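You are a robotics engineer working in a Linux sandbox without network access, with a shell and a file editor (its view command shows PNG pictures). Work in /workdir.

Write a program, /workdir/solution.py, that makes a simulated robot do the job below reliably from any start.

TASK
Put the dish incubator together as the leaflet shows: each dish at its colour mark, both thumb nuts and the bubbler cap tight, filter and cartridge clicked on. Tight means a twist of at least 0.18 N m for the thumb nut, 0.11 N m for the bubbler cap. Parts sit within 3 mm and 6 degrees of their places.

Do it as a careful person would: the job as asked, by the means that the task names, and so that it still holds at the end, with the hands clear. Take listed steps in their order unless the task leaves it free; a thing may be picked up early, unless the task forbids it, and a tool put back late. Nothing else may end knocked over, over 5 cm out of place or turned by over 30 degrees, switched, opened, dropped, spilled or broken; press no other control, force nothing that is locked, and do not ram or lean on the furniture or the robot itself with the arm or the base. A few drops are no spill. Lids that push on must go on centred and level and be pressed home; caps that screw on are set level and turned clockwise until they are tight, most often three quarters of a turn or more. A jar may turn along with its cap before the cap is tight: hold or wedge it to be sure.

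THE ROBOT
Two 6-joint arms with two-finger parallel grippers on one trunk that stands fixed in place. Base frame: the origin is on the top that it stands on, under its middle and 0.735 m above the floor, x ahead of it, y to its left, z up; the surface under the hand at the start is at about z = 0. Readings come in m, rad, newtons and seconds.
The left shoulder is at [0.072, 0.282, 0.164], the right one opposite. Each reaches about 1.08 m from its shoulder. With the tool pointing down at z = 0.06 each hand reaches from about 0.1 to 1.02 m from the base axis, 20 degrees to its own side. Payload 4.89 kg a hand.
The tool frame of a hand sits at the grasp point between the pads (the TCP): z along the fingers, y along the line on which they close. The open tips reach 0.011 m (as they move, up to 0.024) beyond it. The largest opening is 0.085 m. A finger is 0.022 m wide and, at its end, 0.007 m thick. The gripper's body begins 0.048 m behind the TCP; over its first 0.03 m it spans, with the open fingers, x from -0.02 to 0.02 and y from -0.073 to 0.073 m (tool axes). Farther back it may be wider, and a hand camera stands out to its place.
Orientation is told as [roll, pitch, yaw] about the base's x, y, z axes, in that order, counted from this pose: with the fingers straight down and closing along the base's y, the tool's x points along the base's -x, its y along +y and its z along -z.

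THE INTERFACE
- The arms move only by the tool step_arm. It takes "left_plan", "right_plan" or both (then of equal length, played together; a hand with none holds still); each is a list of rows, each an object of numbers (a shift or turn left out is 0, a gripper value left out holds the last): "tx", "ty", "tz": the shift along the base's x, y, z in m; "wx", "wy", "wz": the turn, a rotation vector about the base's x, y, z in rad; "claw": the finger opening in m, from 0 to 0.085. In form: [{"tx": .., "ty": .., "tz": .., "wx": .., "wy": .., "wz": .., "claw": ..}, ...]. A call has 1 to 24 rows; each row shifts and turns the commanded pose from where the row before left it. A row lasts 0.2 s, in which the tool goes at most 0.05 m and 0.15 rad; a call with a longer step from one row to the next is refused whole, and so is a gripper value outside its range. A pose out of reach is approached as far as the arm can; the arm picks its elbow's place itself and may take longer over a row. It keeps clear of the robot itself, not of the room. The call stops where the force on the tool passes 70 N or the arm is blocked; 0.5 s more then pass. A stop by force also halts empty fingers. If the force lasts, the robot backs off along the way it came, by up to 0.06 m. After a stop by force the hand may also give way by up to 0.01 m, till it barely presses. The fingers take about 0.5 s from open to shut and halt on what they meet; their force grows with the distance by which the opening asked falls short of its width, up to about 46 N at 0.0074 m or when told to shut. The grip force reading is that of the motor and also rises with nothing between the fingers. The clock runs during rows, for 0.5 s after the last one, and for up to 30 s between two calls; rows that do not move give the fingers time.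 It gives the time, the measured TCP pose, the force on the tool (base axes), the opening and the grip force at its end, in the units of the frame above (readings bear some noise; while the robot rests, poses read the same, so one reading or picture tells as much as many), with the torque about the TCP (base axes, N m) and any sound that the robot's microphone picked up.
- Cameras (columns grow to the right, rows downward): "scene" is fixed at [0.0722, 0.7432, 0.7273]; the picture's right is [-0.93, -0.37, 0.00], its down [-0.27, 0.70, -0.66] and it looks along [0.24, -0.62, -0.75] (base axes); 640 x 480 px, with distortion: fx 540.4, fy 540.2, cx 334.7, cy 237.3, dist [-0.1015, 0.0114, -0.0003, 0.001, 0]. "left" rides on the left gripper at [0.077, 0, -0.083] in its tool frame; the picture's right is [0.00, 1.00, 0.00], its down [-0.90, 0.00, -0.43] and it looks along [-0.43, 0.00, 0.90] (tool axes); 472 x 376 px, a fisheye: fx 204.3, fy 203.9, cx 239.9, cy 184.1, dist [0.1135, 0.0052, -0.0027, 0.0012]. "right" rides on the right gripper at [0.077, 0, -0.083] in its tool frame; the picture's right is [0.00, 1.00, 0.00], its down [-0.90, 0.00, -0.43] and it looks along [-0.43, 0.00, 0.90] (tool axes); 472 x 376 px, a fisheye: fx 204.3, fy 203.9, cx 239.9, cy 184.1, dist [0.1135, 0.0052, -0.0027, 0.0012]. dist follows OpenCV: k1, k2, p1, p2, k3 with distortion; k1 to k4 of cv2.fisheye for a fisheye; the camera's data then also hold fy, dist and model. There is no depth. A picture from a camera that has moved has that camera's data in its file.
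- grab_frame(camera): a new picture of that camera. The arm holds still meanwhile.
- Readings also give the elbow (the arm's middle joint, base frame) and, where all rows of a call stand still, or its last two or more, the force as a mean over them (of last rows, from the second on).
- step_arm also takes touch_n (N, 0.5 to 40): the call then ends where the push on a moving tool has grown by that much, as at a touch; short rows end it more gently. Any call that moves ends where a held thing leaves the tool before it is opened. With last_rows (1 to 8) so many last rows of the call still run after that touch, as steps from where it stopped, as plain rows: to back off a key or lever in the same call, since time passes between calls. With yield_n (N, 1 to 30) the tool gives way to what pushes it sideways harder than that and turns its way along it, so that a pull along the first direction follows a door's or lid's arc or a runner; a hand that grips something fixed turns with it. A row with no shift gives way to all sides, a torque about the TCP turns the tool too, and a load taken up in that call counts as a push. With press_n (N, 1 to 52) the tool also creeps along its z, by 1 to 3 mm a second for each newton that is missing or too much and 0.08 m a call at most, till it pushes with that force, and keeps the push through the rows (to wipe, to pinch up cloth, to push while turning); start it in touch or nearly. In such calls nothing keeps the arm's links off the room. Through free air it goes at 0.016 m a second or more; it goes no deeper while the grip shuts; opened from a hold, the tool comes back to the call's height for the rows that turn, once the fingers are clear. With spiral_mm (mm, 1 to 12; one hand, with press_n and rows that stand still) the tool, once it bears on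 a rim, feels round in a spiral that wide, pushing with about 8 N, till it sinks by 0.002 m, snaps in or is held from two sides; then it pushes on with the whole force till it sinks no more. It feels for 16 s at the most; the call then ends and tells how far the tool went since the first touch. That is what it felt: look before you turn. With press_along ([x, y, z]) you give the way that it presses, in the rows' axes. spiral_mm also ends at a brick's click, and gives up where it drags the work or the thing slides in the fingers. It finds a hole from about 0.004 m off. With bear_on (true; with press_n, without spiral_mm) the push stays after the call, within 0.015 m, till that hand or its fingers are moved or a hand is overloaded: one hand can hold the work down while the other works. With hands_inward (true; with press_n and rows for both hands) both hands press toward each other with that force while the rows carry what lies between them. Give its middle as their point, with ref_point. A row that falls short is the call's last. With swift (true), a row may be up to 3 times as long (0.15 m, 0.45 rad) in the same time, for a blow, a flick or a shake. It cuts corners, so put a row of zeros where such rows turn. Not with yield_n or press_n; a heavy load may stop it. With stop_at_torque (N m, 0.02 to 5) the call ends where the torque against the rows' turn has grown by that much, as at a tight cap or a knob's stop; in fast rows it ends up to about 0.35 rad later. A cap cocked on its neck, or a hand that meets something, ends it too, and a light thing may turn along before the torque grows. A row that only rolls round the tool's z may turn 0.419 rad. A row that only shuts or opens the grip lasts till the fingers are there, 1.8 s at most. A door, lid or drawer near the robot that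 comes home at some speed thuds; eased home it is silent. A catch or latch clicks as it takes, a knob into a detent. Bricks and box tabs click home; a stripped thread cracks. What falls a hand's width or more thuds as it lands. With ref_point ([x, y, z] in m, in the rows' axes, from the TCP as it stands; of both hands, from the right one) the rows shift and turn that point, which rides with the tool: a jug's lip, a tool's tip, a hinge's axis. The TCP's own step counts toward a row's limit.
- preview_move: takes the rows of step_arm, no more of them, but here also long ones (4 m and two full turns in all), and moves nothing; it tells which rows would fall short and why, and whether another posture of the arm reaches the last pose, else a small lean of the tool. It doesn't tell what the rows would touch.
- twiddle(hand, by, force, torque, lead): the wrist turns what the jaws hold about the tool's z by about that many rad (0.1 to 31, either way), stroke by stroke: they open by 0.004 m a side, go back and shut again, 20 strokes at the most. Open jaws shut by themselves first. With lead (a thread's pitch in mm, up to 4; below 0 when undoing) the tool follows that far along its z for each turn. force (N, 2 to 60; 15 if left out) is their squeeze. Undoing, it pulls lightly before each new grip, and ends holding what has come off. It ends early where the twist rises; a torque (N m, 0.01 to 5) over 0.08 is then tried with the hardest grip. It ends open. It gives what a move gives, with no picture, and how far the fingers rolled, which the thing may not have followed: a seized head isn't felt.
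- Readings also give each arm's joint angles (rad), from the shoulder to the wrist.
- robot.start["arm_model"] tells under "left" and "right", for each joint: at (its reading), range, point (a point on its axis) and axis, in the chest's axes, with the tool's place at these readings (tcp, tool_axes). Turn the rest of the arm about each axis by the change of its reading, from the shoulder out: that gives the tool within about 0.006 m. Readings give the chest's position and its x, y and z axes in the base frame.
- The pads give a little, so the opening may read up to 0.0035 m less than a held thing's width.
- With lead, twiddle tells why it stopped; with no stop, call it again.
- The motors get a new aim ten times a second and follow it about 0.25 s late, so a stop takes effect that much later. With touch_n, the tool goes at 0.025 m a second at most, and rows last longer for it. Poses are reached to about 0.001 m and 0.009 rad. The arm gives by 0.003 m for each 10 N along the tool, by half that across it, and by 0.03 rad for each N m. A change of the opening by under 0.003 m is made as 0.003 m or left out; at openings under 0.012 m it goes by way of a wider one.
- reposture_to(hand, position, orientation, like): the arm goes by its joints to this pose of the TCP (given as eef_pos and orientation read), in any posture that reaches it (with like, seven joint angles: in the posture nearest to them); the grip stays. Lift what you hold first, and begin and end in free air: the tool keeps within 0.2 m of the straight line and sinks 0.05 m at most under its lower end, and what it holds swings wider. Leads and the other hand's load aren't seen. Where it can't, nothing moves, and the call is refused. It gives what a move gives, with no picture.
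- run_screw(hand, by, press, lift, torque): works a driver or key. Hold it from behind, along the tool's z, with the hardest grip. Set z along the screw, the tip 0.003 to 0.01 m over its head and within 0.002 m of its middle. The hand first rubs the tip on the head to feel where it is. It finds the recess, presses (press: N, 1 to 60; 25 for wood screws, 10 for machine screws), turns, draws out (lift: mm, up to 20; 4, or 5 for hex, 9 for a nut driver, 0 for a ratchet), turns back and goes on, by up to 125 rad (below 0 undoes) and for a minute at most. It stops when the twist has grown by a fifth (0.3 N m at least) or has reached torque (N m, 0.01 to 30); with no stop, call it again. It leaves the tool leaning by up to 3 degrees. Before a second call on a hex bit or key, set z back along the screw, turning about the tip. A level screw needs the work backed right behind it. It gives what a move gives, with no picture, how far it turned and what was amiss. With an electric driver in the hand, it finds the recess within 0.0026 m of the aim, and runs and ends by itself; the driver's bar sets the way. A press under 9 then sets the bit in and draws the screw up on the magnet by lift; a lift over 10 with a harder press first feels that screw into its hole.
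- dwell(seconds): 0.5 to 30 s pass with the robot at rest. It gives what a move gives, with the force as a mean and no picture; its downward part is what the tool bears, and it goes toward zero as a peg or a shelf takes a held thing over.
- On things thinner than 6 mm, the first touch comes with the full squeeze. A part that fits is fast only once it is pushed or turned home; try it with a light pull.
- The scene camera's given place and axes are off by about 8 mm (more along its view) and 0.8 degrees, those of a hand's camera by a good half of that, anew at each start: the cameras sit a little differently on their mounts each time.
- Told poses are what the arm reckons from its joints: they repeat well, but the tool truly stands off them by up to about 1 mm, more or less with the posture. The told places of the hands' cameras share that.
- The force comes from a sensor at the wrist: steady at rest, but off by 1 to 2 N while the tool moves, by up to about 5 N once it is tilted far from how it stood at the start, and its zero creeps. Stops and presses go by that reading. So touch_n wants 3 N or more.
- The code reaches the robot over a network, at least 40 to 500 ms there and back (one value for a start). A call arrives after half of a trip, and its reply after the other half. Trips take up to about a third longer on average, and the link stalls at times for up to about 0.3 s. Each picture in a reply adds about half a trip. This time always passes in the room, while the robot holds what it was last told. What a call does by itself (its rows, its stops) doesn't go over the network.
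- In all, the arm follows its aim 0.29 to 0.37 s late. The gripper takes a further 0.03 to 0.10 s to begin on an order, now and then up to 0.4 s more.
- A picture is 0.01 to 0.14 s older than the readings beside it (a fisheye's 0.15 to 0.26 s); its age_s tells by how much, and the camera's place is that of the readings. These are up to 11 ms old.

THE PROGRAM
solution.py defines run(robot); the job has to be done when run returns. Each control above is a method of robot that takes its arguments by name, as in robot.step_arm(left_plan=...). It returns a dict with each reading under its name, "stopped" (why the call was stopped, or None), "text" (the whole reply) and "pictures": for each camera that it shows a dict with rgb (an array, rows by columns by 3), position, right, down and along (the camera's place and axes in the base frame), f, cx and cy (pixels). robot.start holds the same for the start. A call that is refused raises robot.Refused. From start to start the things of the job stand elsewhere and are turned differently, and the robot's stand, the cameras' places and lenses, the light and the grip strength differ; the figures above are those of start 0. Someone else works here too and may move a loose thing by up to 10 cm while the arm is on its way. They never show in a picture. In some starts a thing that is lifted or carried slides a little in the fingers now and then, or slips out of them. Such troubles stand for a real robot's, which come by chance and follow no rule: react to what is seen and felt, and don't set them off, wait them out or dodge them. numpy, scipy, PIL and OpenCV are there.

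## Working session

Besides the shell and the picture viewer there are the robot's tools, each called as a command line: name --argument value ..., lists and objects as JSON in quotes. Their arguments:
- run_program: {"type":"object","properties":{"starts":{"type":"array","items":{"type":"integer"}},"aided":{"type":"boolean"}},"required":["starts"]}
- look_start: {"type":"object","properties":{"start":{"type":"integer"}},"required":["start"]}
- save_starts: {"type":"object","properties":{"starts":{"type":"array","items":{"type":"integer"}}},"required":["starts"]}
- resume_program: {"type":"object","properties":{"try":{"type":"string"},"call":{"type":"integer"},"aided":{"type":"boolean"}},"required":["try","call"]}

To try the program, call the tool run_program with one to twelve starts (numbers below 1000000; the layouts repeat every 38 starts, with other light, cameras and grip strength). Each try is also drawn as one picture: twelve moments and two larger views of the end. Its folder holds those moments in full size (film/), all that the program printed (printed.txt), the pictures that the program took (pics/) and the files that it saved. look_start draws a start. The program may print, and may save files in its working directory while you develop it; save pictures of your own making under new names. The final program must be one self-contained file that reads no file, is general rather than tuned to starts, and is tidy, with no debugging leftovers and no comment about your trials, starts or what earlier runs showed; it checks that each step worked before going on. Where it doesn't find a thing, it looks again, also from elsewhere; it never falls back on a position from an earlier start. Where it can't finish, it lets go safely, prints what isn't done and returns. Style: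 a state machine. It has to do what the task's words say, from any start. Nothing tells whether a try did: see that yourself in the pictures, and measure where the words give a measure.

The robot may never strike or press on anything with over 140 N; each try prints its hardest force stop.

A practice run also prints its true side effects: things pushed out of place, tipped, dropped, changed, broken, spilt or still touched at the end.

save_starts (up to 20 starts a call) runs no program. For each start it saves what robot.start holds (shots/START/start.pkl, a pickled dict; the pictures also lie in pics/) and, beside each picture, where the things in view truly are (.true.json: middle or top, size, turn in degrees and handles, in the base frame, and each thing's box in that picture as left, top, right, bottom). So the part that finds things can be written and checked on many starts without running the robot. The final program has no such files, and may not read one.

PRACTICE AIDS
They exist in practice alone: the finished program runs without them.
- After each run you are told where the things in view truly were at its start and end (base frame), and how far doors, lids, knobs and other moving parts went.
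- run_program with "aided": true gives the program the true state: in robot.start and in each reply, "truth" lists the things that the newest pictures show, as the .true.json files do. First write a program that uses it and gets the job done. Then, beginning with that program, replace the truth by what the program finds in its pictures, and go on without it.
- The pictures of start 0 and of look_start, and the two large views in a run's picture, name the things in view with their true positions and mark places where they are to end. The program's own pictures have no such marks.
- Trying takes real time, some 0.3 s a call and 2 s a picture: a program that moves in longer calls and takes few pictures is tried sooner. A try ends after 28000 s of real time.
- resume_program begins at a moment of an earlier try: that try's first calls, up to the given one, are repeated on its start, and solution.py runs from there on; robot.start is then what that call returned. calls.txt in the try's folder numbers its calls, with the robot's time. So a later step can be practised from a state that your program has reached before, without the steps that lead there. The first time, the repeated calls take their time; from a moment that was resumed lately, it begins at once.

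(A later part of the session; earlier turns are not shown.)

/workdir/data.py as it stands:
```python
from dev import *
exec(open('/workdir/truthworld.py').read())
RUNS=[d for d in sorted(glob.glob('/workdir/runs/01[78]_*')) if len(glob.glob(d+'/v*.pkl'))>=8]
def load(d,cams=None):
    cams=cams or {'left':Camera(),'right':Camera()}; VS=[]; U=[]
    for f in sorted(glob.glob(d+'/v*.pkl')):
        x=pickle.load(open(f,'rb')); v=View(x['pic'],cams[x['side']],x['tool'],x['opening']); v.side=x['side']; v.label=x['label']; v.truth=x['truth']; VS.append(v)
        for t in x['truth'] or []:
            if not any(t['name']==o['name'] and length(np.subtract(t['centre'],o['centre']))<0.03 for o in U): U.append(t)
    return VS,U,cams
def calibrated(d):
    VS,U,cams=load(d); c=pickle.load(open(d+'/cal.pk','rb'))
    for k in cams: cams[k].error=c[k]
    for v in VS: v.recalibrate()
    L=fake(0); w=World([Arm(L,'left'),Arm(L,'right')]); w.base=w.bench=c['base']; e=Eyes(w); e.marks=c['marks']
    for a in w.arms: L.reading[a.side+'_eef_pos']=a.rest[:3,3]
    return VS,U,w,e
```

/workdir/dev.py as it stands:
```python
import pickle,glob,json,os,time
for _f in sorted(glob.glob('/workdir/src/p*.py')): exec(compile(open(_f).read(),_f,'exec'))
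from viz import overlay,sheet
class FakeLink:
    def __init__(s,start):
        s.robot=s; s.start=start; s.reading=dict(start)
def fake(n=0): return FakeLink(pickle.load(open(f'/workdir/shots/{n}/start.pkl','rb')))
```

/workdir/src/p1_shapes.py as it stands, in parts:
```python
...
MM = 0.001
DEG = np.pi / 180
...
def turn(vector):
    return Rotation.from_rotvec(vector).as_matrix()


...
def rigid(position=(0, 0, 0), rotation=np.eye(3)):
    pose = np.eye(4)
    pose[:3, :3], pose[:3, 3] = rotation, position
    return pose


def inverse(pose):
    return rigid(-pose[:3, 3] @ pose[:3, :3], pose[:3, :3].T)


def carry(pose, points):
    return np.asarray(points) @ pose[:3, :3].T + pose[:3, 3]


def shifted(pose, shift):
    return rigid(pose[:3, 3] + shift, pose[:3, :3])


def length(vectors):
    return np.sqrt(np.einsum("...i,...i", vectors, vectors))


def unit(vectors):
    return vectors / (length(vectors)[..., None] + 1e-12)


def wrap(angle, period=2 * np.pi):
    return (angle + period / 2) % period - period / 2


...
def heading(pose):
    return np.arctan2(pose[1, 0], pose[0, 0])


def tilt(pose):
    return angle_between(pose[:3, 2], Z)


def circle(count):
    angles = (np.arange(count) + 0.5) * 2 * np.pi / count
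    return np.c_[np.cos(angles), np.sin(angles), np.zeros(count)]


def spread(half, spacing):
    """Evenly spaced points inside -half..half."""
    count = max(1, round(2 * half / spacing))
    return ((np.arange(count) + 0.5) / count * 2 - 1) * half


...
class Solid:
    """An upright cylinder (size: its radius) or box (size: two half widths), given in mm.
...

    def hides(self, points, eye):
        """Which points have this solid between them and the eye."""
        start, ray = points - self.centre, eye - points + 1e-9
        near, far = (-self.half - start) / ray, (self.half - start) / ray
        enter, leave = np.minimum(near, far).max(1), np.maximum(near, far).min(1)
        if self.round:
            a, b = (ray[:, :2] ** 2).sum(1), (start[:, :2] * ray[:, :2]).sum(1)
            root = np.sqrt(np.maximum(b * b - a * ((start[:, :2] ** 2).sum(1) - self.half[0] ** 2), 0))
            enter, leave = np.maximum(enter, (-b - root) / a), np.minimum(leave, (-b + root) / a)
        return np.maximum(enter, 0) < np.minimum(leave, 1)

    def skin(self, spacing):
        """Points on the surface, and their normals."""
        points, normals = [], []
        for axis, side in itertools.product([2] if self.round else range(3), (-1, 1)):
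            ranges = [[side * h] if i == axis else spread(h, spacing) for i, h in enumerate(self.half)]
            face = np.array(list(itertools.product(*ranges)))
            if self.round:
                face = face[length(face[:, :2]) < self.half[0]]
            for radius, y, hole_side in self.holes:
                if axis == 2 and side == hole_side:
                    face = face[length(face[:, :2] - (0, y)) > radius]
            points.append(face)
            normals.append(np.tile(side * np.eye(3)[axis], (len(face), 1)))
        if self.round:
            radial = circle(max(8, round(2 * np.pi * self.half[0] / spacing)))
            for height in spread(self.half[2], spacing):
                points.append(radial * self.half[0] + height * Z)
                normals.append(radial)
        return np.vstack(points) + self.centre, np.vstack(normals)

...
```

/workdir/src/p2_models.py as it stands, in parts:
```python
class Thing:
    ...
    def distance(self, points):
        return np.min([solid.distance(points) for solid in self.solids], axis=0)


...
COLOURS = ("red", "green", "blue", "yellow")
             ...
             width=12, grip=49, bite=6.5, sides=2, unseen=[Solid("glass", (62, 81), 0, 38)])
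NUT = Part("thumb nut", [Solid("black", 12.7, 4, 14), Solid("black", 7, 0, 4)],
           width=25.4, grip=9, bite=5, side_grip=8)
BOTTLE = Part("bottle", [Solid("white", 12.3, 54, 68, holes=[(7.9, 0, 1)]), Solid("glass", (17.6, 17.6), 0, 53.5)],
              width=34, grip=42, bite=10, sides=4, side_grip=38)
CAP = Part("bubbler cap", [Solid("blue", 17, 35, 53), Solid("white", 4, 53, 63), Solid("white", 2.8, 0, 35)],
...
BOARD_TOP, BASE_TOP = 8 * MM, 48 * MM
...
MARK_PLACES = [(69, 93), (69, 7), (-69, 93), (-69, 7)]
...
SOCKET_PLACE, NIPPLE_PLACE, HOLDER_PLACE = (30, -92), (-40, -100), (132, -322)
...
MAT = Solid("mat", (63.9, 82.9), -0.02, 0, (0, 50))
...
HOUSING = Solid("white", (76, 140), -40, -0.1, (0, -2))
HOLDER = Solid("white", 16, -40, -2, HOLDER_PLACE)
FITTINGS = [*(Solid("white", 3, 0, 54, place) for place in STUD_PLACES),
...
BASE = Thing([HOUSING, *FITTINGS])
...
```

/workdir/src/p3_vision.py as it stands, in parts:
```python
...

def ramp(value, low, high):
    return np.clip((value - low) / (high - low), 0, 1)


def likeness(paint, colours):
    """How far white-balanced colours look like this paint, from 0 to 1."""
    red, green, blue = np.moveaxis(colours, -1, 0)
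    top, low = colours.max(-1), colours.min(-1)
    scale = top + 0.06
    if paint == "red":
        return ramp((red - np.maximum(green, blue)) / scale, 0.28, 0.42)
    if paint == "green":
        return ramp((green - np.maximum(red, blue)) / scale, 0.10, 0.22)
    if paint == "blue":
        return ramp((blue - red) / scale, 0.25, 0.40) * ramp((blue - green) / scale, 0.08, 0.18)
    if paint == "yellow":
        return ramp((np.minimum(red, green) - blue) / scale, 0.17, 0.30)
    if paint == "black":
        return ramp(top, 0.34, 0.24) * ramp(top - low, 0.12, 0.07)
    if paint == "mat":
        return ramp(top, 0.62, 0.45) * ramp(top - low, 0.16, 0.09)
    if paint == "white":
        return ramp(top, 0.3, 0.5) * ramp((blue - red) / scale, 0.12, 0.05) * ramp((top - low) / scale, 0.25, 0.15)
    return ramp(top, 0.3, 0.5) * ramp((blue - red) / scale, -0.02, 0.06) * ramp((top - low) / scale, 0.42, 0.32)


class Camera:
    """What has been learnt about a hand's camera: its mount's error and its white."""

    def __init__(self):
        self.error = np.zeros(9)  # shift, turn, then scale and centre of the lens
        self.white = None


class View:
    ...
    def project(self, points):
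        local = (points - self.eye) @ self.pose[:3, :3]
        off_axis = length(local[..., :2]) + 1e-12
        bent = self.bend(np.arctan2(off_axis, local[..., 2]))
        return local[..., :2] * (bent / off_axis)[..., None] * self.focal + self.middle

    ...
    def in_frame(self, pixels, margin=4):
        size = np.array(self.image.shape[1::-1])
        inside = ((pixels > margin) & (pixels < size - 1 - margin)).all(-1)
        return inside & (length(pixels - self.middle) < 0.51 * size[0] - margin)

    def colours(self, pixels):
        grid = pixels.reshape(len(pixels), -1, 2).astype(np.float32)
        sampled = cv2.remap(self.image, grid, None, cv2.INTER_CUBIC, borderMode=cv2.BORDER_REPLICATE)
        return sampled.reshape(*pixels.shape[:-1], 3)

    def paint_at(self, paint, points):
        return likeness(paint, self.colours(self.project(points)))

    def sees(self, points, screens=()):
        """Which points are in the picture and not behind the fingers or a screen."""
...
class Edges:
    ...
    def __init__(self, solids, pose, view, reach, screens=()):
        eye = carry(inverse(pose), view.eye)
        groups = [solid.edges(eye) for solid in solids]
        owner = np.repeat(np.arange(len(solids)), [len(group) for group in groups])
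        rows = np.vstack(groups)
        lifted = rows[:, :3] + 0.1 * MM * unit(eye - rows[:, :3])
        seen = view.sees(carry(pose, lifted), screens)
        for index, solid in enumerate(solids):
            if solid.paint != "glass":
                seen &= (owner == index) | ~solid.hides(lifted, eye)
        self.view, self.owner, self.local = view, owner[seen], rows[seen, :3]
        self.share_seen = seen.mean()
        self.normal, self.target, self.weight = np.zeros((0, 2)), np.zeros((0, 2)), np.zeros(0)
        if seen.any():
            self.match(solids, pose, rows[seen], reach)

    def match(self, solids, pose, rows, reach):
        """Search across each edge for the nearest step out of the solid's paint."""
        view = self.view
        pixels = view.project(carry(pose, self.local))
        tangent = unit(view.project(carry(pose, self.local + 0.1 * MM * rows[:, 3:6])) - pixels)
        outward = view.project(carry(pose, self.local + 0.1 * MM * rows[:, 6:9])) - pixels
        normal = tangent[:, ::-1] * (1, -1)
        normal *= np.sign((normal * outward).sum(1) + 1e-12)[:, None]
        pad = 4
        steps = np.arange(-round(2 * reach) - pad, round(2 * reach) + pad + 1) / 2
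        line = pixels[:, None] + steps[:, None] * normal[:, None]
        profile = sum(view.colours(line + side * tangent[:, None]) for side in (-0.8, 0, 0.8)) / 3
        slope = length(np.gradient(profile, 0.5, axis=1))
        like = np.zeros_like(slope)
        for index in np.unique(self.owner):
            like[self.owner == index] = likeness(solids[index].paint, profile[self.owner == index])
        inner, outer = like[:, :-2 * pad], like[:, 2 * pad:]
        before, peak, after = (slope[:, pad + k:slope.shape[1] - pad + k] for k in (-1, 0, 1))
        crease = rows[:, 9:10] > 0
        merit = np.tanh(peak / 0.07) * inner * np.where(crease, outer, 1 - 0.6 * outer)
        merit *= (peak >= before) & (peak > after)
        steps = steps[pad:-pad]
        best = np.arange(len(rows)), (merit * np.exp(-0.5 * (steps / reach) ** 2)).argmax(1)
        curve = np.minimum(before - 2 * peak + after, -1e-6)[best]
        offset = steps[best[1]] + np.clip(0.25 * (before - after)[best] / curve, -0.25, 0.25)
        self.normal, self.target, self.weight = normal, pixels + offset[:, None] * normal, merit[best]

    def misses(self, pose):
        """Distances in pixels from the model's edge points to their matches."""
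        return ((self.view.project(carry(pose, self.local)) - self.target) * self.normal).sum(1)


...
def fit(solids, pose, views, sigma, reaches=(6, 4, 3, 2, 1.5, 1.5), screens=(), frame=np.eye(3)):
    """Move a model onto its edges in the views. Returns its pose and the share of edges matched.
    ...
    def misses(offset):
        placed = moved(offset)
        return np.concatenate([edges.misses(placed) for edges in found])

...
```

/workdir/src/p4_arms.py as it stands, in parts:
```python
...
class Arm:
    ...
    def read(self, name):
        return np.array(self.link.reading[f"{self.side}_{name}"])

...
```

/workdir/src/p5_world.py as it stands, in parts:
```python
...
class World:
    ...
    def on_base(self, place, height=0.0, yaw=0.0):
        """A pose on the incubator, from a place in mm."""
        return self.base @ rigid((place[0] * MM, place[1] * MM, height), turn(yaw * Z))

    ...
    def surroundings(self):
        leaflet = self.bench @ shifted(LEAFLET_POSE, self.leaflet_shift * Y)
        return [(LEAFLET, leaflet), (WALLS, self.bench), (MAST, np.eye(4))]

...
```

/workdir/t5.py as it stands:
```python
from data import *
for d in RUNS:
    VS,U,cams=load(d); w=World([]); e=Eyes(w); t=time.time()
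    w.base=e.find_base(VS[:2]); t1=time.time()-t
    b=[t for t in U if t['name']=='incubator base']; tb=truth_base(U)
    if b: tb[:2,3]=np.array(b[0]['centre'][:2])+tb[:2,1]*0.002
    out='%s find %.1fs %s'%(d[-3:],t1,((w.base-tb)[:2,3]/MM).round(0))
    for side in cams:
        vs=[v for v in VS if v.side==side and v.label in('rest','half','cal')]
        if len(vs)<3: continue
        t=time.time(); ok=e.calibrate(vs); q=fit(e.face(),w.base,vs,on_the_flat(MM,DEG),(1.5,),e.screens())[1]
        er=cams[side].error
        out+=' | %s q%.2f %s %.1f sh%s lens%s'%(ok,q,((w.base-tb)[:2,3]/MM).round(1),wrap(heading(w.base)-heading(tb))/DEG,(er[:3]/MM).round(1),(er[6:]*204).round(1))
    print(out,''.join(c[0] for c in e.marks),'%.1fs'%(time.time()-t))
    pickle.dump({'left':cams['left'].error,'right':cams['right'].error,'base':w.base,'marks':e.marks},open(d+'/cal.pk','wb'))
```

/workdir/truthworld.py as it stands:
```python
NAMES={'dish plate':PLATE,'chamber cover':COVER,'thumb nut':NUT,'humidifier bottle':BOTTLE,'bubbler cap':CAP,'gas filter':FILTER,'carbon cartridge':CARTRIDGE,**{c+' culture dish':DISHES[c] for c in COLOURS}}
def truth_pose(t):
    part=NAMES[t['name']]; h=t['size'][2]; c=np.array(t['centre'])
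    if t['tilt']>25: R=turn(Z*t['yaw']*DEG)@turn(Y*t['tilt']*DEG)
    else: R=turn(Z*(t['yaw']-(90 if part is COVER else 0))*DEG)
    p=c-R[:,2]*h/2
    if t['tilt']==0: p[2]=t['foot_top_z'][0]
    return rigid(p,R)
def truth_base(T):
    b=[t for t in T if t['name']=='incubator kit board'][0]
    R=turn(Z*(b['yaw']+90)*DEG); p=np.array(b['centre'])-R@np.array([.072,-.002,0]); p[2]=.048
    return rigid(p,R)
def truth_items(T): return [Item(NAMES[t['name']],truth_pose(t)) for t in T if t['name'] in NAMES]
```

View /workdir/view/a.png

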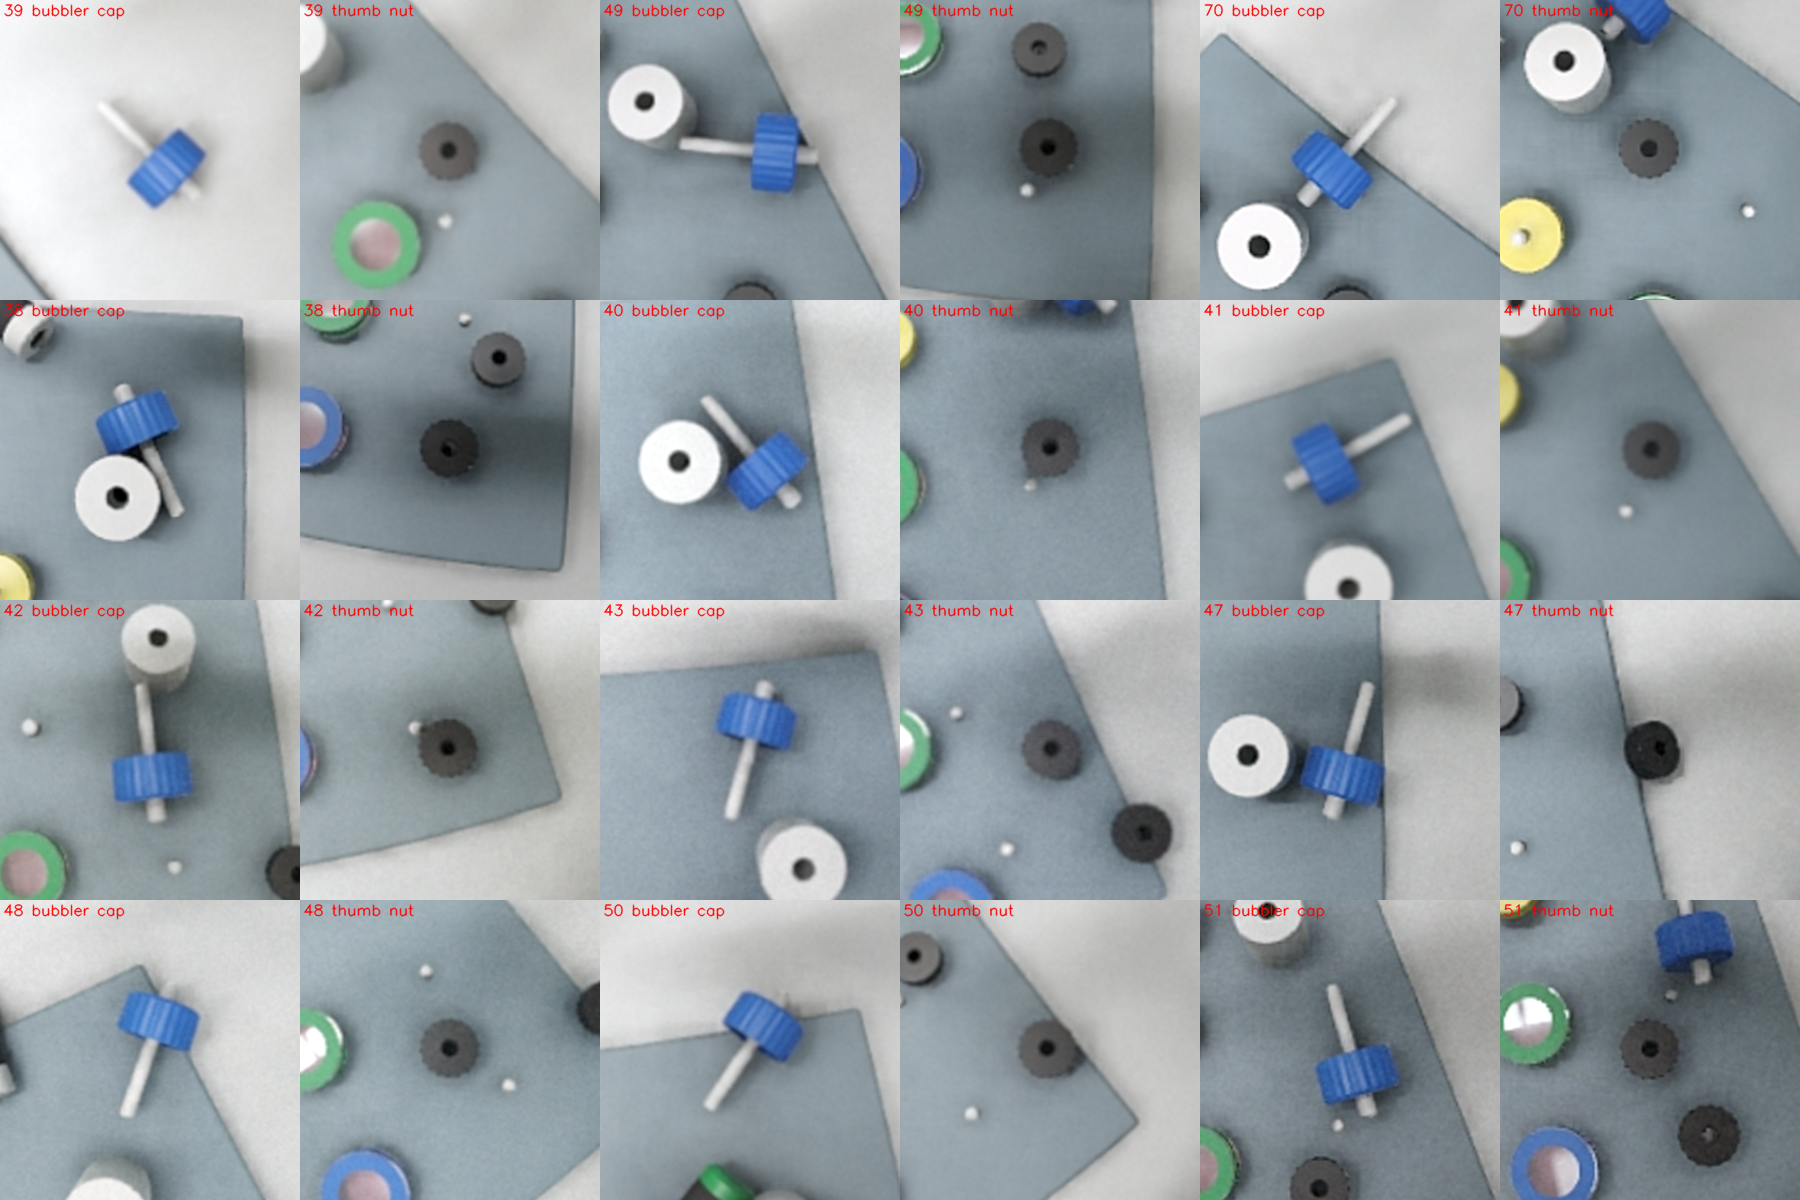

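```bash
cd /workdir && python3 - <<'E'
p='src/p1_shapes.py'; s=open(p).read()
old=s[s.index("    def hides(self, points, eye):"):s.index("    def skin(self, spacing):")]
new='''    def entry(self, start, end):
        """The share of the way from start to end at which a ray enters; inf where it misses."""
        start, ray = start - self.centre, end - start + 1e-9
        near, far = (-self.half - start) / ray, (self.half - start) / ray
        enter, leave = np.minimum(near, far).max(-1), np.maximum(near, far).min(-1)
        if self.round:
            start, ray = start[..., :2], ray[..., :2]
            a, b, c = (ray * ray).sum(-1), (start * ray).sum(-1), (start * start).sum(-1) - self.half[0] ** 2
            root = np.sqrt(np.maximum(b * b - a * c, 0))
            enter, leave = np.maximum(enter, (-b - root) / a), np.minimum(leave, (-b + root) / a)
        return np.where(np.maximum(enter, 0) < leave, enter, np.inf)

    def hides(self, points, eye):
        """Which points have this solid between them and the eye."""
        return self.entry(eye, points) < 1

'''
s=s.replace(old,new); open(p,'w').write(s)

p='src/p2_models.py'; s=open(p).read()
s=s.replace('''Solid("black", 12.7, 4, 14), ''','''Solid("black", 12.7, 4, 14, holes=[(3, 0, 1)]), ''')
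s=s.replace('''Solid("glass", (17.6, 17.6), 0, 53.5)],
              width=34''','''Solid("glass", (17.6, 17.6), 35, 53.5),
                         Solid("water", (17.6, 17.6), 0, 35)],
              width=34''')
s=s.replace('''HOLDER = Solid("white", 16, -40, -2, HOLDER_PLACE)''','''HOLDER = Solid("white", 16, -40, -2, HOLDER_PLACE, holes=[(4, 0, 1)])''')
open(p,'w').write(s)

p='src/p3_vision.py'; s=open(p).read()
old=s[s.index('    if paint == "black":'):s.index('class Camera:')]
new='''    tint = (blue - red) / scale
    if paint == "black":
        return np.maximum(ramp(top, 0.2, 0.12), ramp(top, 0.55, 0.42) * ramp((top - low) / scale, 0.13, 0.07))
    if paint == "mat":
        return ramp(top, 0.62, 0.45) * ramp(top - low, 0.16, 0.09)
    if paint == "white":
        return ramp(top, 0.3, 0.5) * ramp(tint, 0.12, 0.05) * ramp((top - low) / scale, 0.25, 0.15)
    least_tint = -0.02 if paint == "glass" else 0.03
    return ramp(top, 0.3, 0.5) * ramp(tint, least_tint, least_tint + 0.06) * ramp((top - low) / scale, 0.42, 0.32)


'''
s=s.replace(old,new)
s=s.replace('''            if solid.paint != "glass":
                seen &=''','''            if solid.paint not in CLEAR_PAINTS:
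                seen &=''')
s=s.replace('''def ramp(value''','''CLEAR_PAINTS = ("glass", "water")


def ramp(value''')
open(p,'w').write(s)
E
cat > src/p6_eyes.py <<'E'


# ---------------------------------------------------------------- finding things

CAMERA_SIGMA = [4 * MM] * 3 + [0.7 * DEG] * 3 + [0.004, 0.006, 0.006]
SIGHT = 0.55
LEAST_MERIT = 0.2


def on_the_flat(shift, swing):
    """A fit's sigma for something that stands level at a known height."""
    return [shift, shift, 1e-5, 1e-5, 1e-5, swing]


def loosely(shift, rise, swing):
    """A fit's sigma for something that may be tipped."""
    return [shift, shift, rise, swing, swing, swing]


class Plan:
    """A picture laid flat on a level plane under the camera."""

    def __init__(self, view, height, cell, half_size):
        steps = np.arange(-half_size, half_size, cell)
        x, y = np.meshgrid(view.eye[0] + steps, view.eye[1] + steps, indexing="ij")
        self.points, self.cell = np.dstack([x, y, np.full(x.shape, height)]), cell
        self.pixels = view.project(self.points)
        self.colours = view.colours(self.pixels) * view.in_frame(self.pixels)[..., None]

    def blobs(self, mask, least, most):
        """The pixels at the middles of patches whose largest inner circle has a radius in this range."""
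        filled = np.zeros(mask.shape, np.uint8)
        outlines, _ = cv2.findContours(mask.astype(np.uint8), cv2.RETR_LIST, cv2.CHAIN_APPROX_NONE)
        for outline in outlines:
            if cv2.contourArea(outline) < (4 * most / self.cell) ** 2:
                cv2.drawContours(filled, [outline], 0, 1, cv2.FILLED)
        depth = cv2.distanceTransform(filled, cv2.DIST_L2, 5) * self.cell
        count, labels = cv2.connectedComponents((depth > least).astype(np.uint8))
        patches = [np.nonzero(labels == label) for label in range(1, count)]
        return [self.pixels[patch].mean(0) for patch in patches if depth[patch].max() < most]

    def rings(self, radius):
        """The pixels at the middles of bright rings round a darker hole."""
        bright, size = self.colours.min(-1), round(radius / self.cell)
        kernel = cv2.circle(np.zeros((2 * size + 1,) * 2, np.uint8), (size, size), size, 1)
        hole = cv2.blur(bright, (size, size))
        return self.blobs(cv2.erode(bright, kernel) > 1.12 * hole + 0.02, 0, radius)

    def bluish(self):
        """Where the picture is a little bluer than its surroundings."""
        tint = np.clip(400 * (self.colours[..., 2] - self.colours[..., 0]) + 100, 0, 255).astype(np.uint8)
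        around = cv2.medianBlur(tint, 2 * round(0.06 / self.cell) + 1)
        return (cv2.blur(tint, (3, 3)) - around.astype(int) > 15) & (likeness("water", self.colours) > 0.5)


class Patch:
    """The pixels round a spot of a picture, to try poses of a part against."""

    def __init__(self, view, point, radius, screens):
        steps = spread(1, 1 / 16) * radius / length(point - view.eye) * view.focal[0]
        pixels = view.project(point) + np.array(list(itertools.product(steps, steps)))
        ends = view.eye + view.ray(pixels) * (length(point - view.eye) - 0.01)
        seen = view.sees(ends, screens)
        self.view, self.ends = view, ends[seen]
        self.colours = view.colours(pixels[:, None])[seen, 0]
        self.likeness = functools.lru_cache(maxsize=None)(lambda paint: likeness(paint, self.colours))

    def overlap(self, part, pose):
        """How well the paints that the part would show here agree with the picture, from 0 to 1."""
        back = inverse(pose)
        eye, ends = carry(back, self.view.eye), carry(back, self.ends)
        depths = np.array([solid.entry(eye, ends) for solid in part.shown])
        nearest = np.where(np.isfinite(depths.min(0)), depths.argmin(0), -1)
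        shown = agreed = 0
        for index, solid in enumerate(part.shown):
            points = eye + depths[index, nearest == index, None] * (ends[nearest == index] - eye)
            painted = ~solid.in_hole(points)
            shown += painted.sum()
            agreed += self.likeness(solid.paint)[nearest == index][painted].sum()
        return agreed / max(shown, 1) * min(1, shown / 25), shown


def attitudes(part):
    """Rotations in which a part may be found."""
    yaws = np.arange(0, 360 / part.sides, 15) * DEG if part.sides else [0]
    found = [turn(yaw * Z) for yaw in yaws]
    if part.side_grip:
        found += [turn(yaw * Z) @ turn(np.pi / 2 * X) for yaw in np.arange(0, 360, 20) * DEG]
    return found


class Eyes:
    """Keeps the world in step with the pictures."""

    def __init__(self, world):
        self.world = world
        self.marks = {}

    def face(self):
        """The flat features on the incubator's top."""
        return [MAT, *(Solid(colour, (3, 18), -0.02, 0, place) for colour, place in self.marks.items())]

    def screens(self, without=None):
        """The solids that may hide something."""
        world = self.world
        things = [(item.part.shown, item.pose) for item in world.items if item is not without]
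        things += [(BASE.solids, world.base), ([HOLDER], world.bench)]
        return [(solid, pose) for solids, pose in things for solid in solids if solid.paint not in CLEAR_PAINTS]

    @staticmethod
    def base_guesses(view):
        """Poses at which a plan of the picture looks like the white housing with its dark mat."""
        plan = Plan(view, BASE_TOP, 6 * MM, 0.75)
        seen = view.sees(plan.points.reshape(-1, 3)).reshape(plan.points.shape[:2])
        shades = np.where(seen, plan.colours.min(-1), 0.5).astype(np.float32)
        steps = np.arange(-30, 31) * plan.cell
        patch, guesses = np.array(list(itertools.product(steps, steps, [-0.01 * MM]))), []
        for yaw in np.arange(0, 360, 5) * DEG:
            local = patch @ turn(yaw * Z)
            outside = HOUSING.distance(local - MM * Z)
            shade = np.where(MAT.distance(local) <= 0, 0.15, np.where(outside <= 0, 1.0, 0.5))
            shade, mask = (image.reshape(61, 61).astype(np.float32) for image in (shade, outside < 20 * MM))
            match = np.nan_to_num(cv2.matchTemplate(shades, shade, cv2.TM_CCOEFF_NORMED, mask=mask), posinf=0)
            row, column = np.unravel_index(match.argmax(), match.shape)
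            guesses.append((match.max(), rigid(plan.points[row + 30, column + 30], turn(yaw * Z))))
        return [pose for score, pose in sorted(guesses, key=lambda guess: -guess[0])[:3] if score > 0.55]

    def find_base(self, views):
        """Search the views for the incubator. Returns its pose, or None."""
        best, best_quality = None, 0.3
        for view in views:
            for guess in self.base_guesses(view):
                pose, quality = fit([MAT], guess, [view], on_the_flat(10 * MM, 5 * DEG), (3, 2, 1.5))
                if quality > best_quality:
                    best, best_quality = pose, quality
        return best

    def read_marks(self, views):
        """Learn which colour stands at which mark. Returns whether all four were clear."""
        votes = np.zeros((4, 4))
        for view, (row, place) in itertools.product(views, enumerate(MARK_PLACES)):
            strip = carry(self.world.on_base(place), np.outer(spread(14 * MM, 4 * MM), Y))
            strip = strip[view.sees(strip, self.screens())]
            if len(strip):
                votes[row] += [view.paint_at(colour, strip).sum() for colour in COLOURS]
        order = max(itertools.permutations(range(4)), key=lambda order: votes[range(4), order].sum())
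        self.marks = {COLOURS[index]: place for index, place in zip(order, MARK_PLACES)}
        return (votes[range(4), order] > 0.6 * votes.sum(1) + 2).all()

    def calibrate(self, views):
        """Fit one camera's error, with the incubator's pose, to views from several sides."""
        world, camera = self.world, views[0].camera
        for sigma, reaches in [(8 * MM, (12, 9, 6, 4, 3)), (3 * MM, (2.5, 2, 1.5))]:
            world.base, quality = fit(self.face(), world.base, views, on_the_flat(sigma, 2 * DEG) + CAMERA_SIGMA,
                                      reaches, self.screens())
            if not self.marks and not self.read_marks(views):
                self.marks = {}
        return quality > 0.45 and bool(self.marks) and length(camera.error[:3]) < 25 * MM
E
cat >> src/p1_shapes.py <<'E'
E
python3 - <<'E'
p='/workdir/src/p1_shapes.py'; s=open(p).read()
s=s.replace('''    def skin(self, spacing):''','''    def in_hole(self, points):
        """Which points of the surface lie in one of the holes."""
        offset, inside = points - self.centre, np.zeros(len(points), bool)
        for radius, y, side in self.holes:
            inside |= (length(offset[:, :2] - (0, y)) < radius) & (side * offset[:, 2] > self.half[2] - 1e-5)
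        return inside

    def skin(self, spacing):''')
old=s[s.index("            for radius, y, hole_side in self.holes:"):s.index("            points.append(face)")]
s=s.replace(old,"            face = face[~self.in_hole(face + self.centre)]\n")
open(p,'w').write(s)
E
sed -i 's/w.base=e.find_base/w.base=w.bench=e.find_base/' t5.py; python3 t5.py | cut -c1-150
```

```text
t39 find 1.2s [ -4. -14.] | True q0.65 [0.5 0.5] 0.2 sh[ 4.2 -0.6  6.7] lens[-1.3 -2.3 -1.7] | True q0.59 [-0.6  0.7] 0.2 sh[ 1.9  3.7 -6.1] lens[-1.1
t49 find 1.2s [-5.  4.] | True q0.61 [-0.1  0.3] -0.4 sh[ 1.2  1.  -7.9] lens[-2.6 -3.  -3.2] | True q0.65 [-0.5  0.4] -0.3 sh[ 0.3 -1.8  1.9] lens[-1
t70 find 1.1s [ -7. -10.] | True q0.64 [-0.9 -0.9] 0.4 sh[ 0.2  3.3 -2.2] lens[-1.8 -3.4 -2.3] | True q0.67 [-0.2 -0.4] 0.4 sh[4.7 4.5 7.7] lens[-0.2 
t38 find 1.1s [-6. -8.] | True q0.57 [-0.2 -0.7] 0.1 sh[-3.7 -1.2  6.2] lens[-1.6 -2.8 -2.8] | True q0.64 [ 0.5 -0. ] 0.3 sh[ 0.8 -0.6  2.7] lens[-0.5
t40 find 1.2s [-2.  2.] | True q0.65 [0.3 0. ] -0.3 sh[ 0.8 -0.9 -2.8] lens[-1.1 -1.8 -1.7] | True q0.64 [0.1 0. ] -0.3 sh[ 1.7 -4.2  7. ] lens[-0.8  
t41 find 1.2s [-0. -3.] | True q0.65 [-0.3  0.6] 0.2 sh[ 0.7  2.7 -6.9] lens[-1.7 -2.2 -2.1] | True q0.58 [-0.4  0.4] 0.1 sh[ 1.8 -2.   2.2] lens[-1.9
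t42 find 1.2s [-4.  1.] | True q0.60 [ 0.5 -0. ] -0.4 sh[ 0.3 -1.3  6.1] lens[-2.  -2.2 -2.2] | True q0.64 [ 0.3 -0. ] -0.5 sh[-0.7  0.7  5.2] lens[-0
t43 find 1.1s [-3.  4.] | True q0.65 [0.6 0.2] -0.4 sh[-3.4  4.8 -3.7] lens[-1.3 -1.  -1.4] | True q0.58 [0.2 0.1] -0.6 sh[ 9.5 -1.   2.2] lens[-1.1  
t44 find 1.1s [-14.  -7.] | True q0.65 [ 0.5 -0.6] -0.5 sh[ 2.9 -1.5  0.8] lens[-0.7 -1.3 -0.9] brgy 0.2s
t46 find 1.1s [-2. -3.] | True q0.58 [-0.  -0.4] -0.2 sh[ 3.7 -2.3 11. ] lens[-1.6 -1.9 -2.8] brgy 0.2s
t47 find 1.1s [-5.  1.] | True q0.57 [-0.3  0.5] -0.2 sh[ 1.8  0.6 -4.3] lens[-2.6 -2.4 -2.7] | True q0.64 [-0.3  0.4] -0.4 sh[ 4.1  1.6 10. ] lens[-0
t48 find 1.1s [-2.  0.] | True q0.58 [-0.1 -0.1] 0.4 sh[-1.9 -4.6 -5.5] lens[-2.8 -3.1 -3.4] | True q0.62 [0.5 0.3] 0.3 sh[ 2.2  0.3 18.9] lens[-0.9 -
t50 find 1.1s [ 2. -3.] | True q0.63 [1.2 0. ] -0.0 sh[ 3.1 -0.3 -4.9] lens[-1.8 -2.  -2. ] | True q0.63 [0.1 0.6] -0.2 sh[-0.1 -2.8 -5.9] lens[-0.3  
t51 find 1.1s [-11.  -4.] | True q0.64 [ 0.4 -0.8] 0.5 sh[ 4.1  0.9 -8.2] lens[-1.5 -1.6 -1.9] | True q0.66 [-0.4 -0.6] 0.5 sh[ 3.3 -0.7 -2. ] lens[-0
```

```bash
cd /workdir && cat > t10.py <<'E'
from data import *
np.set_printoptions(precision=1,suppress=True,linewidth=200)
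R={}; rng=np.random.default_rng(0)
for d in RUNS:
    VS,U,w,e=calibrated(d); w.items=truth_items(U)
    for v in VS:
        if v.label=='rest': continue
        for it in w.items:
            if tilt(it.pose)>0.01: continue
            c=carry(it.pose,it.part.shown[0].centre); r=length(v.eye-c); ob=np.arccos((v.eye-c)[2]/r)/DEG
            if ob>45 or not v.sees(carry(it.pose,it.part.shown[0].skin(6*MM)[0]),e.screens(it)).mean()>0.8: continue
            p0=shifted(it.pose,np.r_[rng.normal(0,2*MM,2),0])
            p,q=fit(it.part.shown,p0,[v],on_the_flat(5*MM,10*DEG),screens=e.screens(it))
            p2,q2=fit(it.part.shown,p,[v],loosely(5*MM,5*MM,10*DEG),(2,1.5),screens=e.screens(it))
            err=(p-it.pose)[:2,3]/MM; rad=unit((c-v.eye)[:2])
            R.setdefault((it.part.name,v.label=='half'),[]).append((*err,err@rad,wrap(heading(p)-heading(it.pose),np.pi/2)/DEG,q*10,(carry(p2,it.part.shown[0].centre)-c)[2]/MM,tilt(p2)/DEG,ob,int(d[-2:])))
for k in sorted(R):
    r=np.array(R[k]); n=length(r[:,:2])
    print('%-12s %5s n%3d'%(*k,len(r)),'err50/90/max',np.percentile(n,[50,90,100]),'radial %.2f'%r[:,2].mean(),'yaw',np.percentile(abs(r[:,3]),[50,100]),'q',np.percentile(r[:,4],[0,10,50]),'dz',np.percentile(r[:,5],[10,50,90]),'tilt',np.percentile(r[:,6],[50,90]),'worst',r[n.argmax(),-2:])
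E
python3 t10.py
```

```text
blue dish    False n 20 err50/90/max [0.5 1.1 1.3] radial -0.22 yaw [1.8 7.2] q [6.3 6.8 7.2] dz [-3.1 -0.5  1.1] tilt [2.2 5. ] worst [16.8 48. ]
blue dish     True n 12 err50/90/max [0.8 1.3 1.4] radial -0.23 yaw [3.3 4.9] q [6.7 6.9 7.3] dz [-3.3 -1.6  0.1] tilt [2.8 4.8] worst [15.5 48. ]
bottle       False n 32 err50/90/max [0.6 1.2 1.3] radial -0.09 yaw [1.2 9.5] q [2.7 3.4 3.9] dz [-4.3 -3.2 -1.3] tilt [0.8 1.4] worst [ 6.1 43. ]
bottle        True n 18 err50/90/max [1.2 1.9 2.2] radial 0.70 yaw [ 3.1 10.1] q [3.9 3.9 4.4] dz [-5.2 -3.  -0.5] tilt [1.4 2.4] worst [39.4 43. ]
cover        False n 15 err50/90/max [0.8 1.4 2.7] radial 0.58 yaw [0.4 1.3] q [6.4 6.6 7.4] dz [-2.5 -1.7  0.3] tilt [1.9 3.8] worst [ 7.5 50. ]
cover         True n 14 err50/90/max [1.7 2.3 3.8] radial 1.33 yaw [0.3 1.4] q [6.4 6.7 8.2] dz [-1.2  0.9  2.1] tilt [2.6 3.5] worst [28.7 50. ]
dish plate   False n 74 err50/90/max [0.6 1.4 2.2] radial 0.29 yaw [0.2 1.8] q [4.1 5.5 6.7] dz [-1.7 -0.8  0.2] tilt [0.9 2.1] worst [38.4 47. ]
dish plate    True n 31 err50/90/max [1.4 3.6 4.6] radial 1.31 yaw [0.4 2.4] q [2.2 4.1 5.1] dz [-3.1 -0.5  1.5] tilt [3.1 7.4] worst [27. 47.]
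gas filter   False n 40 err50/90/max [0.6 1.2 1.8] radial 0.02 yaw [0.5 6.5] q [5.2 5.6 6.2] dz [-1.5 -0.3  1. ] tilt [2.2 3.5] worst [41.5 49. ]
gas filter    True n 12 err50/90/max [1.2 2.1 2.4] radial 1.15 yaw [0.6 4. ] q [5.2 5.8 6.4] dz [-2.4 -0.9  0.2] tilt [5.7 6.4] worst [18. 43.]
green dish   False n 28 err50/90/max [0.6 1.2 1.3] radial -0.24 yaw [3.5 6.2] q [5.  5.8 6.8] dz [-3.3 -1.4  0.6] tilt [1.7 3. ] worst [30.1 44. ]
green dish    True n 12 err50/90/max [0.8 1.5 1.7] radial 0.24 yaw [1.1 5.6] q [6.1 6.3 6.8] dz [-3.6 -1.5 -0.2] tilt [3.8 6.2] worst [ 9.1 40. ]
red dish     False n 26 err50/90/max [0.7 1.  1.3] radial -0.22 yaw [3.6 7.3] q [6.2 6.5 7.1] dz [-2.8 -1.9 -0.4] tilt [1.3 2.5] worst [20.1 50. ]
red dish      True n 12 err50/90/max [0.7 1.  1.9] radial -0.35 yaw [1.1 7.7] q [6.9 7.7 9.3] dz [-1.3 -0.3  2.8] tilt [1.7 4.4] worst [ 7.2 41. ]
thumb nut    False n 50 err50/90/max [0.6 1.3 1.7] radial 0.07 yaw [3.3 7.8] q [2.  5.7 6.7] dz [-2.9 -1.2  1.8] tilt [1.2 2.6] worst [38.7 50. ]
thumb nut     True n 23 err50/90/max [1.  2.  2.2] radial 0.44 yaw [2.  7.9] q [5.2 5.7 6.5] dz [-3.7 -1.8 -0.9] tilt [2.8 6.4] worst [20.4 40. ]
yellow dish  False n 21 err50/90/max [0.5 0.8 1.2] radial -0.06 yaw [5.3 5.8] q [7.  7.2 8.3] dz [-0.1  2.6  4.9] tilt [1.3 4.3] worst [28.4 51. ]
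yellow dish   True n 12 err50/90/max [0.7 1.  1.2] radial -0.03 yaw [ 8.6 10.6] q [6.9 7.  7.4] dz [1.3 6.2 7.6] tilt [1.6 3.3] worst [11.6 43. ]
```

```bash
cd /workdir && cp src/p3_vision.py /tmp/p3.bak && for g in 1.6 2.2; do
python3 - <<E
s=open('/tmp/p3.bak').read()
s=s.replace("slope = length(np.gradient(profile, 0.5, axis=1))","slope = length(np.gradient(np.maximum(profile,0)**$g, 0.5, axis=1))/$g/(profile.mean((1,2))[:,None]+0.05)**($g-1)")
open('src/p3_vision.py','w').write(s)
E
echo gamma $g; python3 t5.py | cut -c22-175 | head -6; python3 t10.py | grep False | cut -c1-170; done; cp /tmp/p3.bak src/p3_vision.py
```

```text
gamma 1.6
14.] | True q0.65 [0.4 0.5] 0.1 sh[ 4.5 -0.4  6.4] lens[-0.7 -1.6 -1.2] | True q0.62 [-0.6  0.7] 0.2 sh[ 1.5  3.8 -6.1] lens[-0.6 -0.7 -1.4] brgy 0.3s
.] | True q0.64 [-0.1  0.3] -0.4 sh[ 1.6  1.5 -8.3] lens[-1.7 -2.2 -2.3] | True q0.66 [-0.5  0.4] -0.3 sh[-0.1 -1.6  1.7] lens[-0.6 -0.3 -1.1] brgy 0.3s
10.] | True q0.65 [-0.9 -0.9] 0.3 sh[ 0.8  3.6 -2.8] lens[-0.8 -2.2 -1.6] | True q0.68 [-0.2 -0.4] 0.4 sh[4.5 4.4 7.7] lens[ 0.  -1.6 -0.9] brgy 0.3s
.] | True q0.60 [-0.2 -0.7] 0.1 sh[-3.5 -0.9  6.1] lens[-1.1 -2.1 -2.3] | True q0.64 [ 0.4 -0. ] 0.3 sh[ 0.5 -0.3  2.6] lens[-0.3 -1.1 -1.3] brgy 0.3s
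.] | True q0.65 [0.2 0. ] -0.4 sh[ 1.  -0.7 -3.2] lens[-0.6 -1.2 -1.3] | True q0.65 [0.1 0. ] -0.3 sh[ 1.2 -3.9  6.6] lens[-0.2 -0.6 -1.8] brgy 0.3s
.] | True q0.66 [-0.3  0.6] 0.1 sh[ 1.   3.  -7.3] lens[-1.1 -1.6 -1.4] | True q0.61 [-0.4  0.4] 0.1 sh[ 1.3 -1.8  2.1] lens[-1.3 -0.3 -1.6] brgy 0.3s
blue dish    False n 20 err50/90/max [0.5 0.8 1.3] radial -0.16 yaw [0.7 5.6] q [6.1 6.3 7. ] dz [-2.5 -0.1  1.1] tilt [2.5 4.7] worst [18.4 48. ]
bottle       False n 32 err50/90/max [0.8 1.4 5.8] radial -0.13 yaw [1.1 9.7] q [2.3 3.  3.9] dz [-4.8 -3.2 -1.3] tilt [0.8 1.3] worst [ 8.1 40. ]
cover        False n 15 err50/90/max [0.8 1.4 2.7] radial 0.54 yaw [0.6 1.2] q [5.7 6.3 7.1] dz [-1.9 -1.3  0.7] tilt [1.9 4. ] worst [ 7.5 50. ]
dish plate   False n 73 err50/90/max [0.6 1.2 1.9] radial 0.02 yaw [0.2 1.6] q [4.  5.3 6.6] dz [-2.4 -1.3 -0.4] tilt [0.6 1.7] worst [39.7 48. ]
gas filter   False n 40 err50/90/max [0.7 1.3 1.8] radial -0.21 yaw [0.3 5.7] q [5.1 5.4 6.2] dz [-2.2 -1.3 -0.3] tilt [1.6 3.7] worst [38.9 39. ]
green dish   False n 28 err50/90/max [0.6 1.2 1.5] radial -0.37 yaw [3.6 9.2] q [5.1 5.8 6.8] dz [-3.9 -1.3  0.5] tilt [2.5 3.3] worst [30.1 44. ]
red dish     False n 26 err50/90/max [0.7 1.  1.3] radial -0.33 yaw [1.8 6.3] q [6.2 6.5 7.1] dz [-2.2 -1.2  0.3] tilt [1.  2.4] worst [20. 50.]
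thumb nut    False n 51 err50/90/max [0.6 1.1 1.9] radial -0.10 yaw [0.2 8.3] q [2.2 5.3 6.5] dz [-0.6  0.3  2.2] tilt [1.8 3.2] worst [38.6 50. ]
yellow dish  False n 21 err50/90/max [0.4 0.8 1.3] radial -0.18 yaw [3.9 5.7] q [7.8 8.2 8.8] dz [-0.9  1.2  2.7] tilt [1.2 3.3] worst [28.4 51. ]
gamma 2.2
13.] | True q0.65 [0.3 0.5] 0.0 sh[ 4.8 -0.4  6.2] lens[-0.3 -1.1 -1. ] | True q0.62 [-0.6  0.7] 0.2 sh[ 1.3  3.9 -6.2] lens[-0.2 -1.  -1.2] brgy 0.3s
.] | True q0.65 [-0.1  0.3] -0.4 sh[ 2.   1.7 -8.8] lens[-1.  -1.6 -1.5] | True q0.66 [-0.5  0.4] -0.3 sh[-0.4 -1.5  1.6] lens[-0.3 -0.7 -0.7] brgy 0.3s
10.] | True q0.65 [-1.  -0.9] 0.2 sh[ 1.2  3.8 -3.2] lens[-0.2 -1.4 -1.2] | True q0.67 [-0.2 -0.4] 0.4 sh[4.4 4.4 7.7] lens[ 0.2 -1.6 -0.7] brgy 0.3s
.] | True q0.60 [-0.3 -0.7] 0.1 sh[-3.3 -0.8  6. ] lens[-0.7 -1.6 -1.9] | True q0.64 [ 0.4 -0. ] 0.3 sh[ 0.2 -0.2  2.5] lens[-0.  -1.4 -0.9] brgy 0.3s
.] | True q0.65 [0.1 0. ] -0.4 sh[ 1.2 -0.6 -3.3] lens[-0.2 -1.  -1. ] | True q0.65 [0.1 0. ] -0.3 sh[ 0.9 -3.9  6.5] lens[ 0.2 -1.  -1.5] brgy 0.3s
.] | True q0.66 [-0.4  0.6] 0.1 sh[ 1.2  3.2 -7.6] lens[-0.6 -1.2 -0.9] | True q0.63 [-0.3  0.4] 0.1 sh[ 0.8 -1.7  1.7] lens[-0.7 -1.1 -1.2] brgy 0.3s
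blue dish    False n 20 err50/90/max [0.4 0.9 1.2] radial 0.00 yaw [0.7 4.5] q [5.8 6.2 7. ] dz [-1.7  0.5  2.1] tilt [1.8 3.9] worst [16.6 48. ]
bottle       False n 32 err50/90/max [0.7 1.5 1.8] radial -0.09 yaw [1.3 9.6] q [2.6 3.  3.7] dz [-4.5 -3.5 -1.3] tilt [0.9 1.7] worst [ 7.6 50. ]
cover        False n 16 err50/90/max [0.7 1.4 2.7] radial 0.51 yaw [0.5 1.3] q [5.2 5.8 6.6] dz [-2.2 -1.1  0.7] tilt [2.4 4. ] worst [ 7.5 50. ]
dish plate   False n 73 err50/90/max [0.7 1.2 1.6] radial -0.16 yaw [0.2 1.7] q [3.9 5.  6.3] dz [-3.  -1.8 -0.7] tilt [0.6 1.8] worst [33.1 70. ]
gas filter   False n 40 err50/90/max [0.7 1.5 1.9] radial -0.39 yaw [3.8 6.4] q [5.  5.3 6.1] dz [-3.5 -2.3 -1.2] tilt [1.1 3.9] worst [38.8 39. ]
green dish   False n 28 err50/90/max [0.7 1.2 1.7] radial -0.44 yaw [3.2 6.6] q [4.9 5.7 6.7] dz [-4.4 -1.1  0.4] tilt [2.6 3.7] worst [30.1 44. ]
red dish     False n 26 err50/90/max [0.7 1.  1.3] radial -0.31 yaw [0.6 3.2] q [6.3 6.4 6.9] dz [-2.2 -0.6  0.8] tilt [0.9 2.1] worst [20. 50.]
thumb nut    False n 51 err50/90/max [0.6 1.2 2.2] radial -0.26 yaw [2.  8.9] q [2.3 4.7 6.1] dz [0.7 1.8 2.9] tilt [2.6 3.9] worst [38.6 50. ]
yellow dish  False n 21 err50/90/max [0.5 0.8 1.4] radial -0.27 yaw [2.9 5.9] q [8.3 8.5 8.9] dz [-1.2  0.4  1.4] tilt [1.5 3.2] worst [28.4 51. ]
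```

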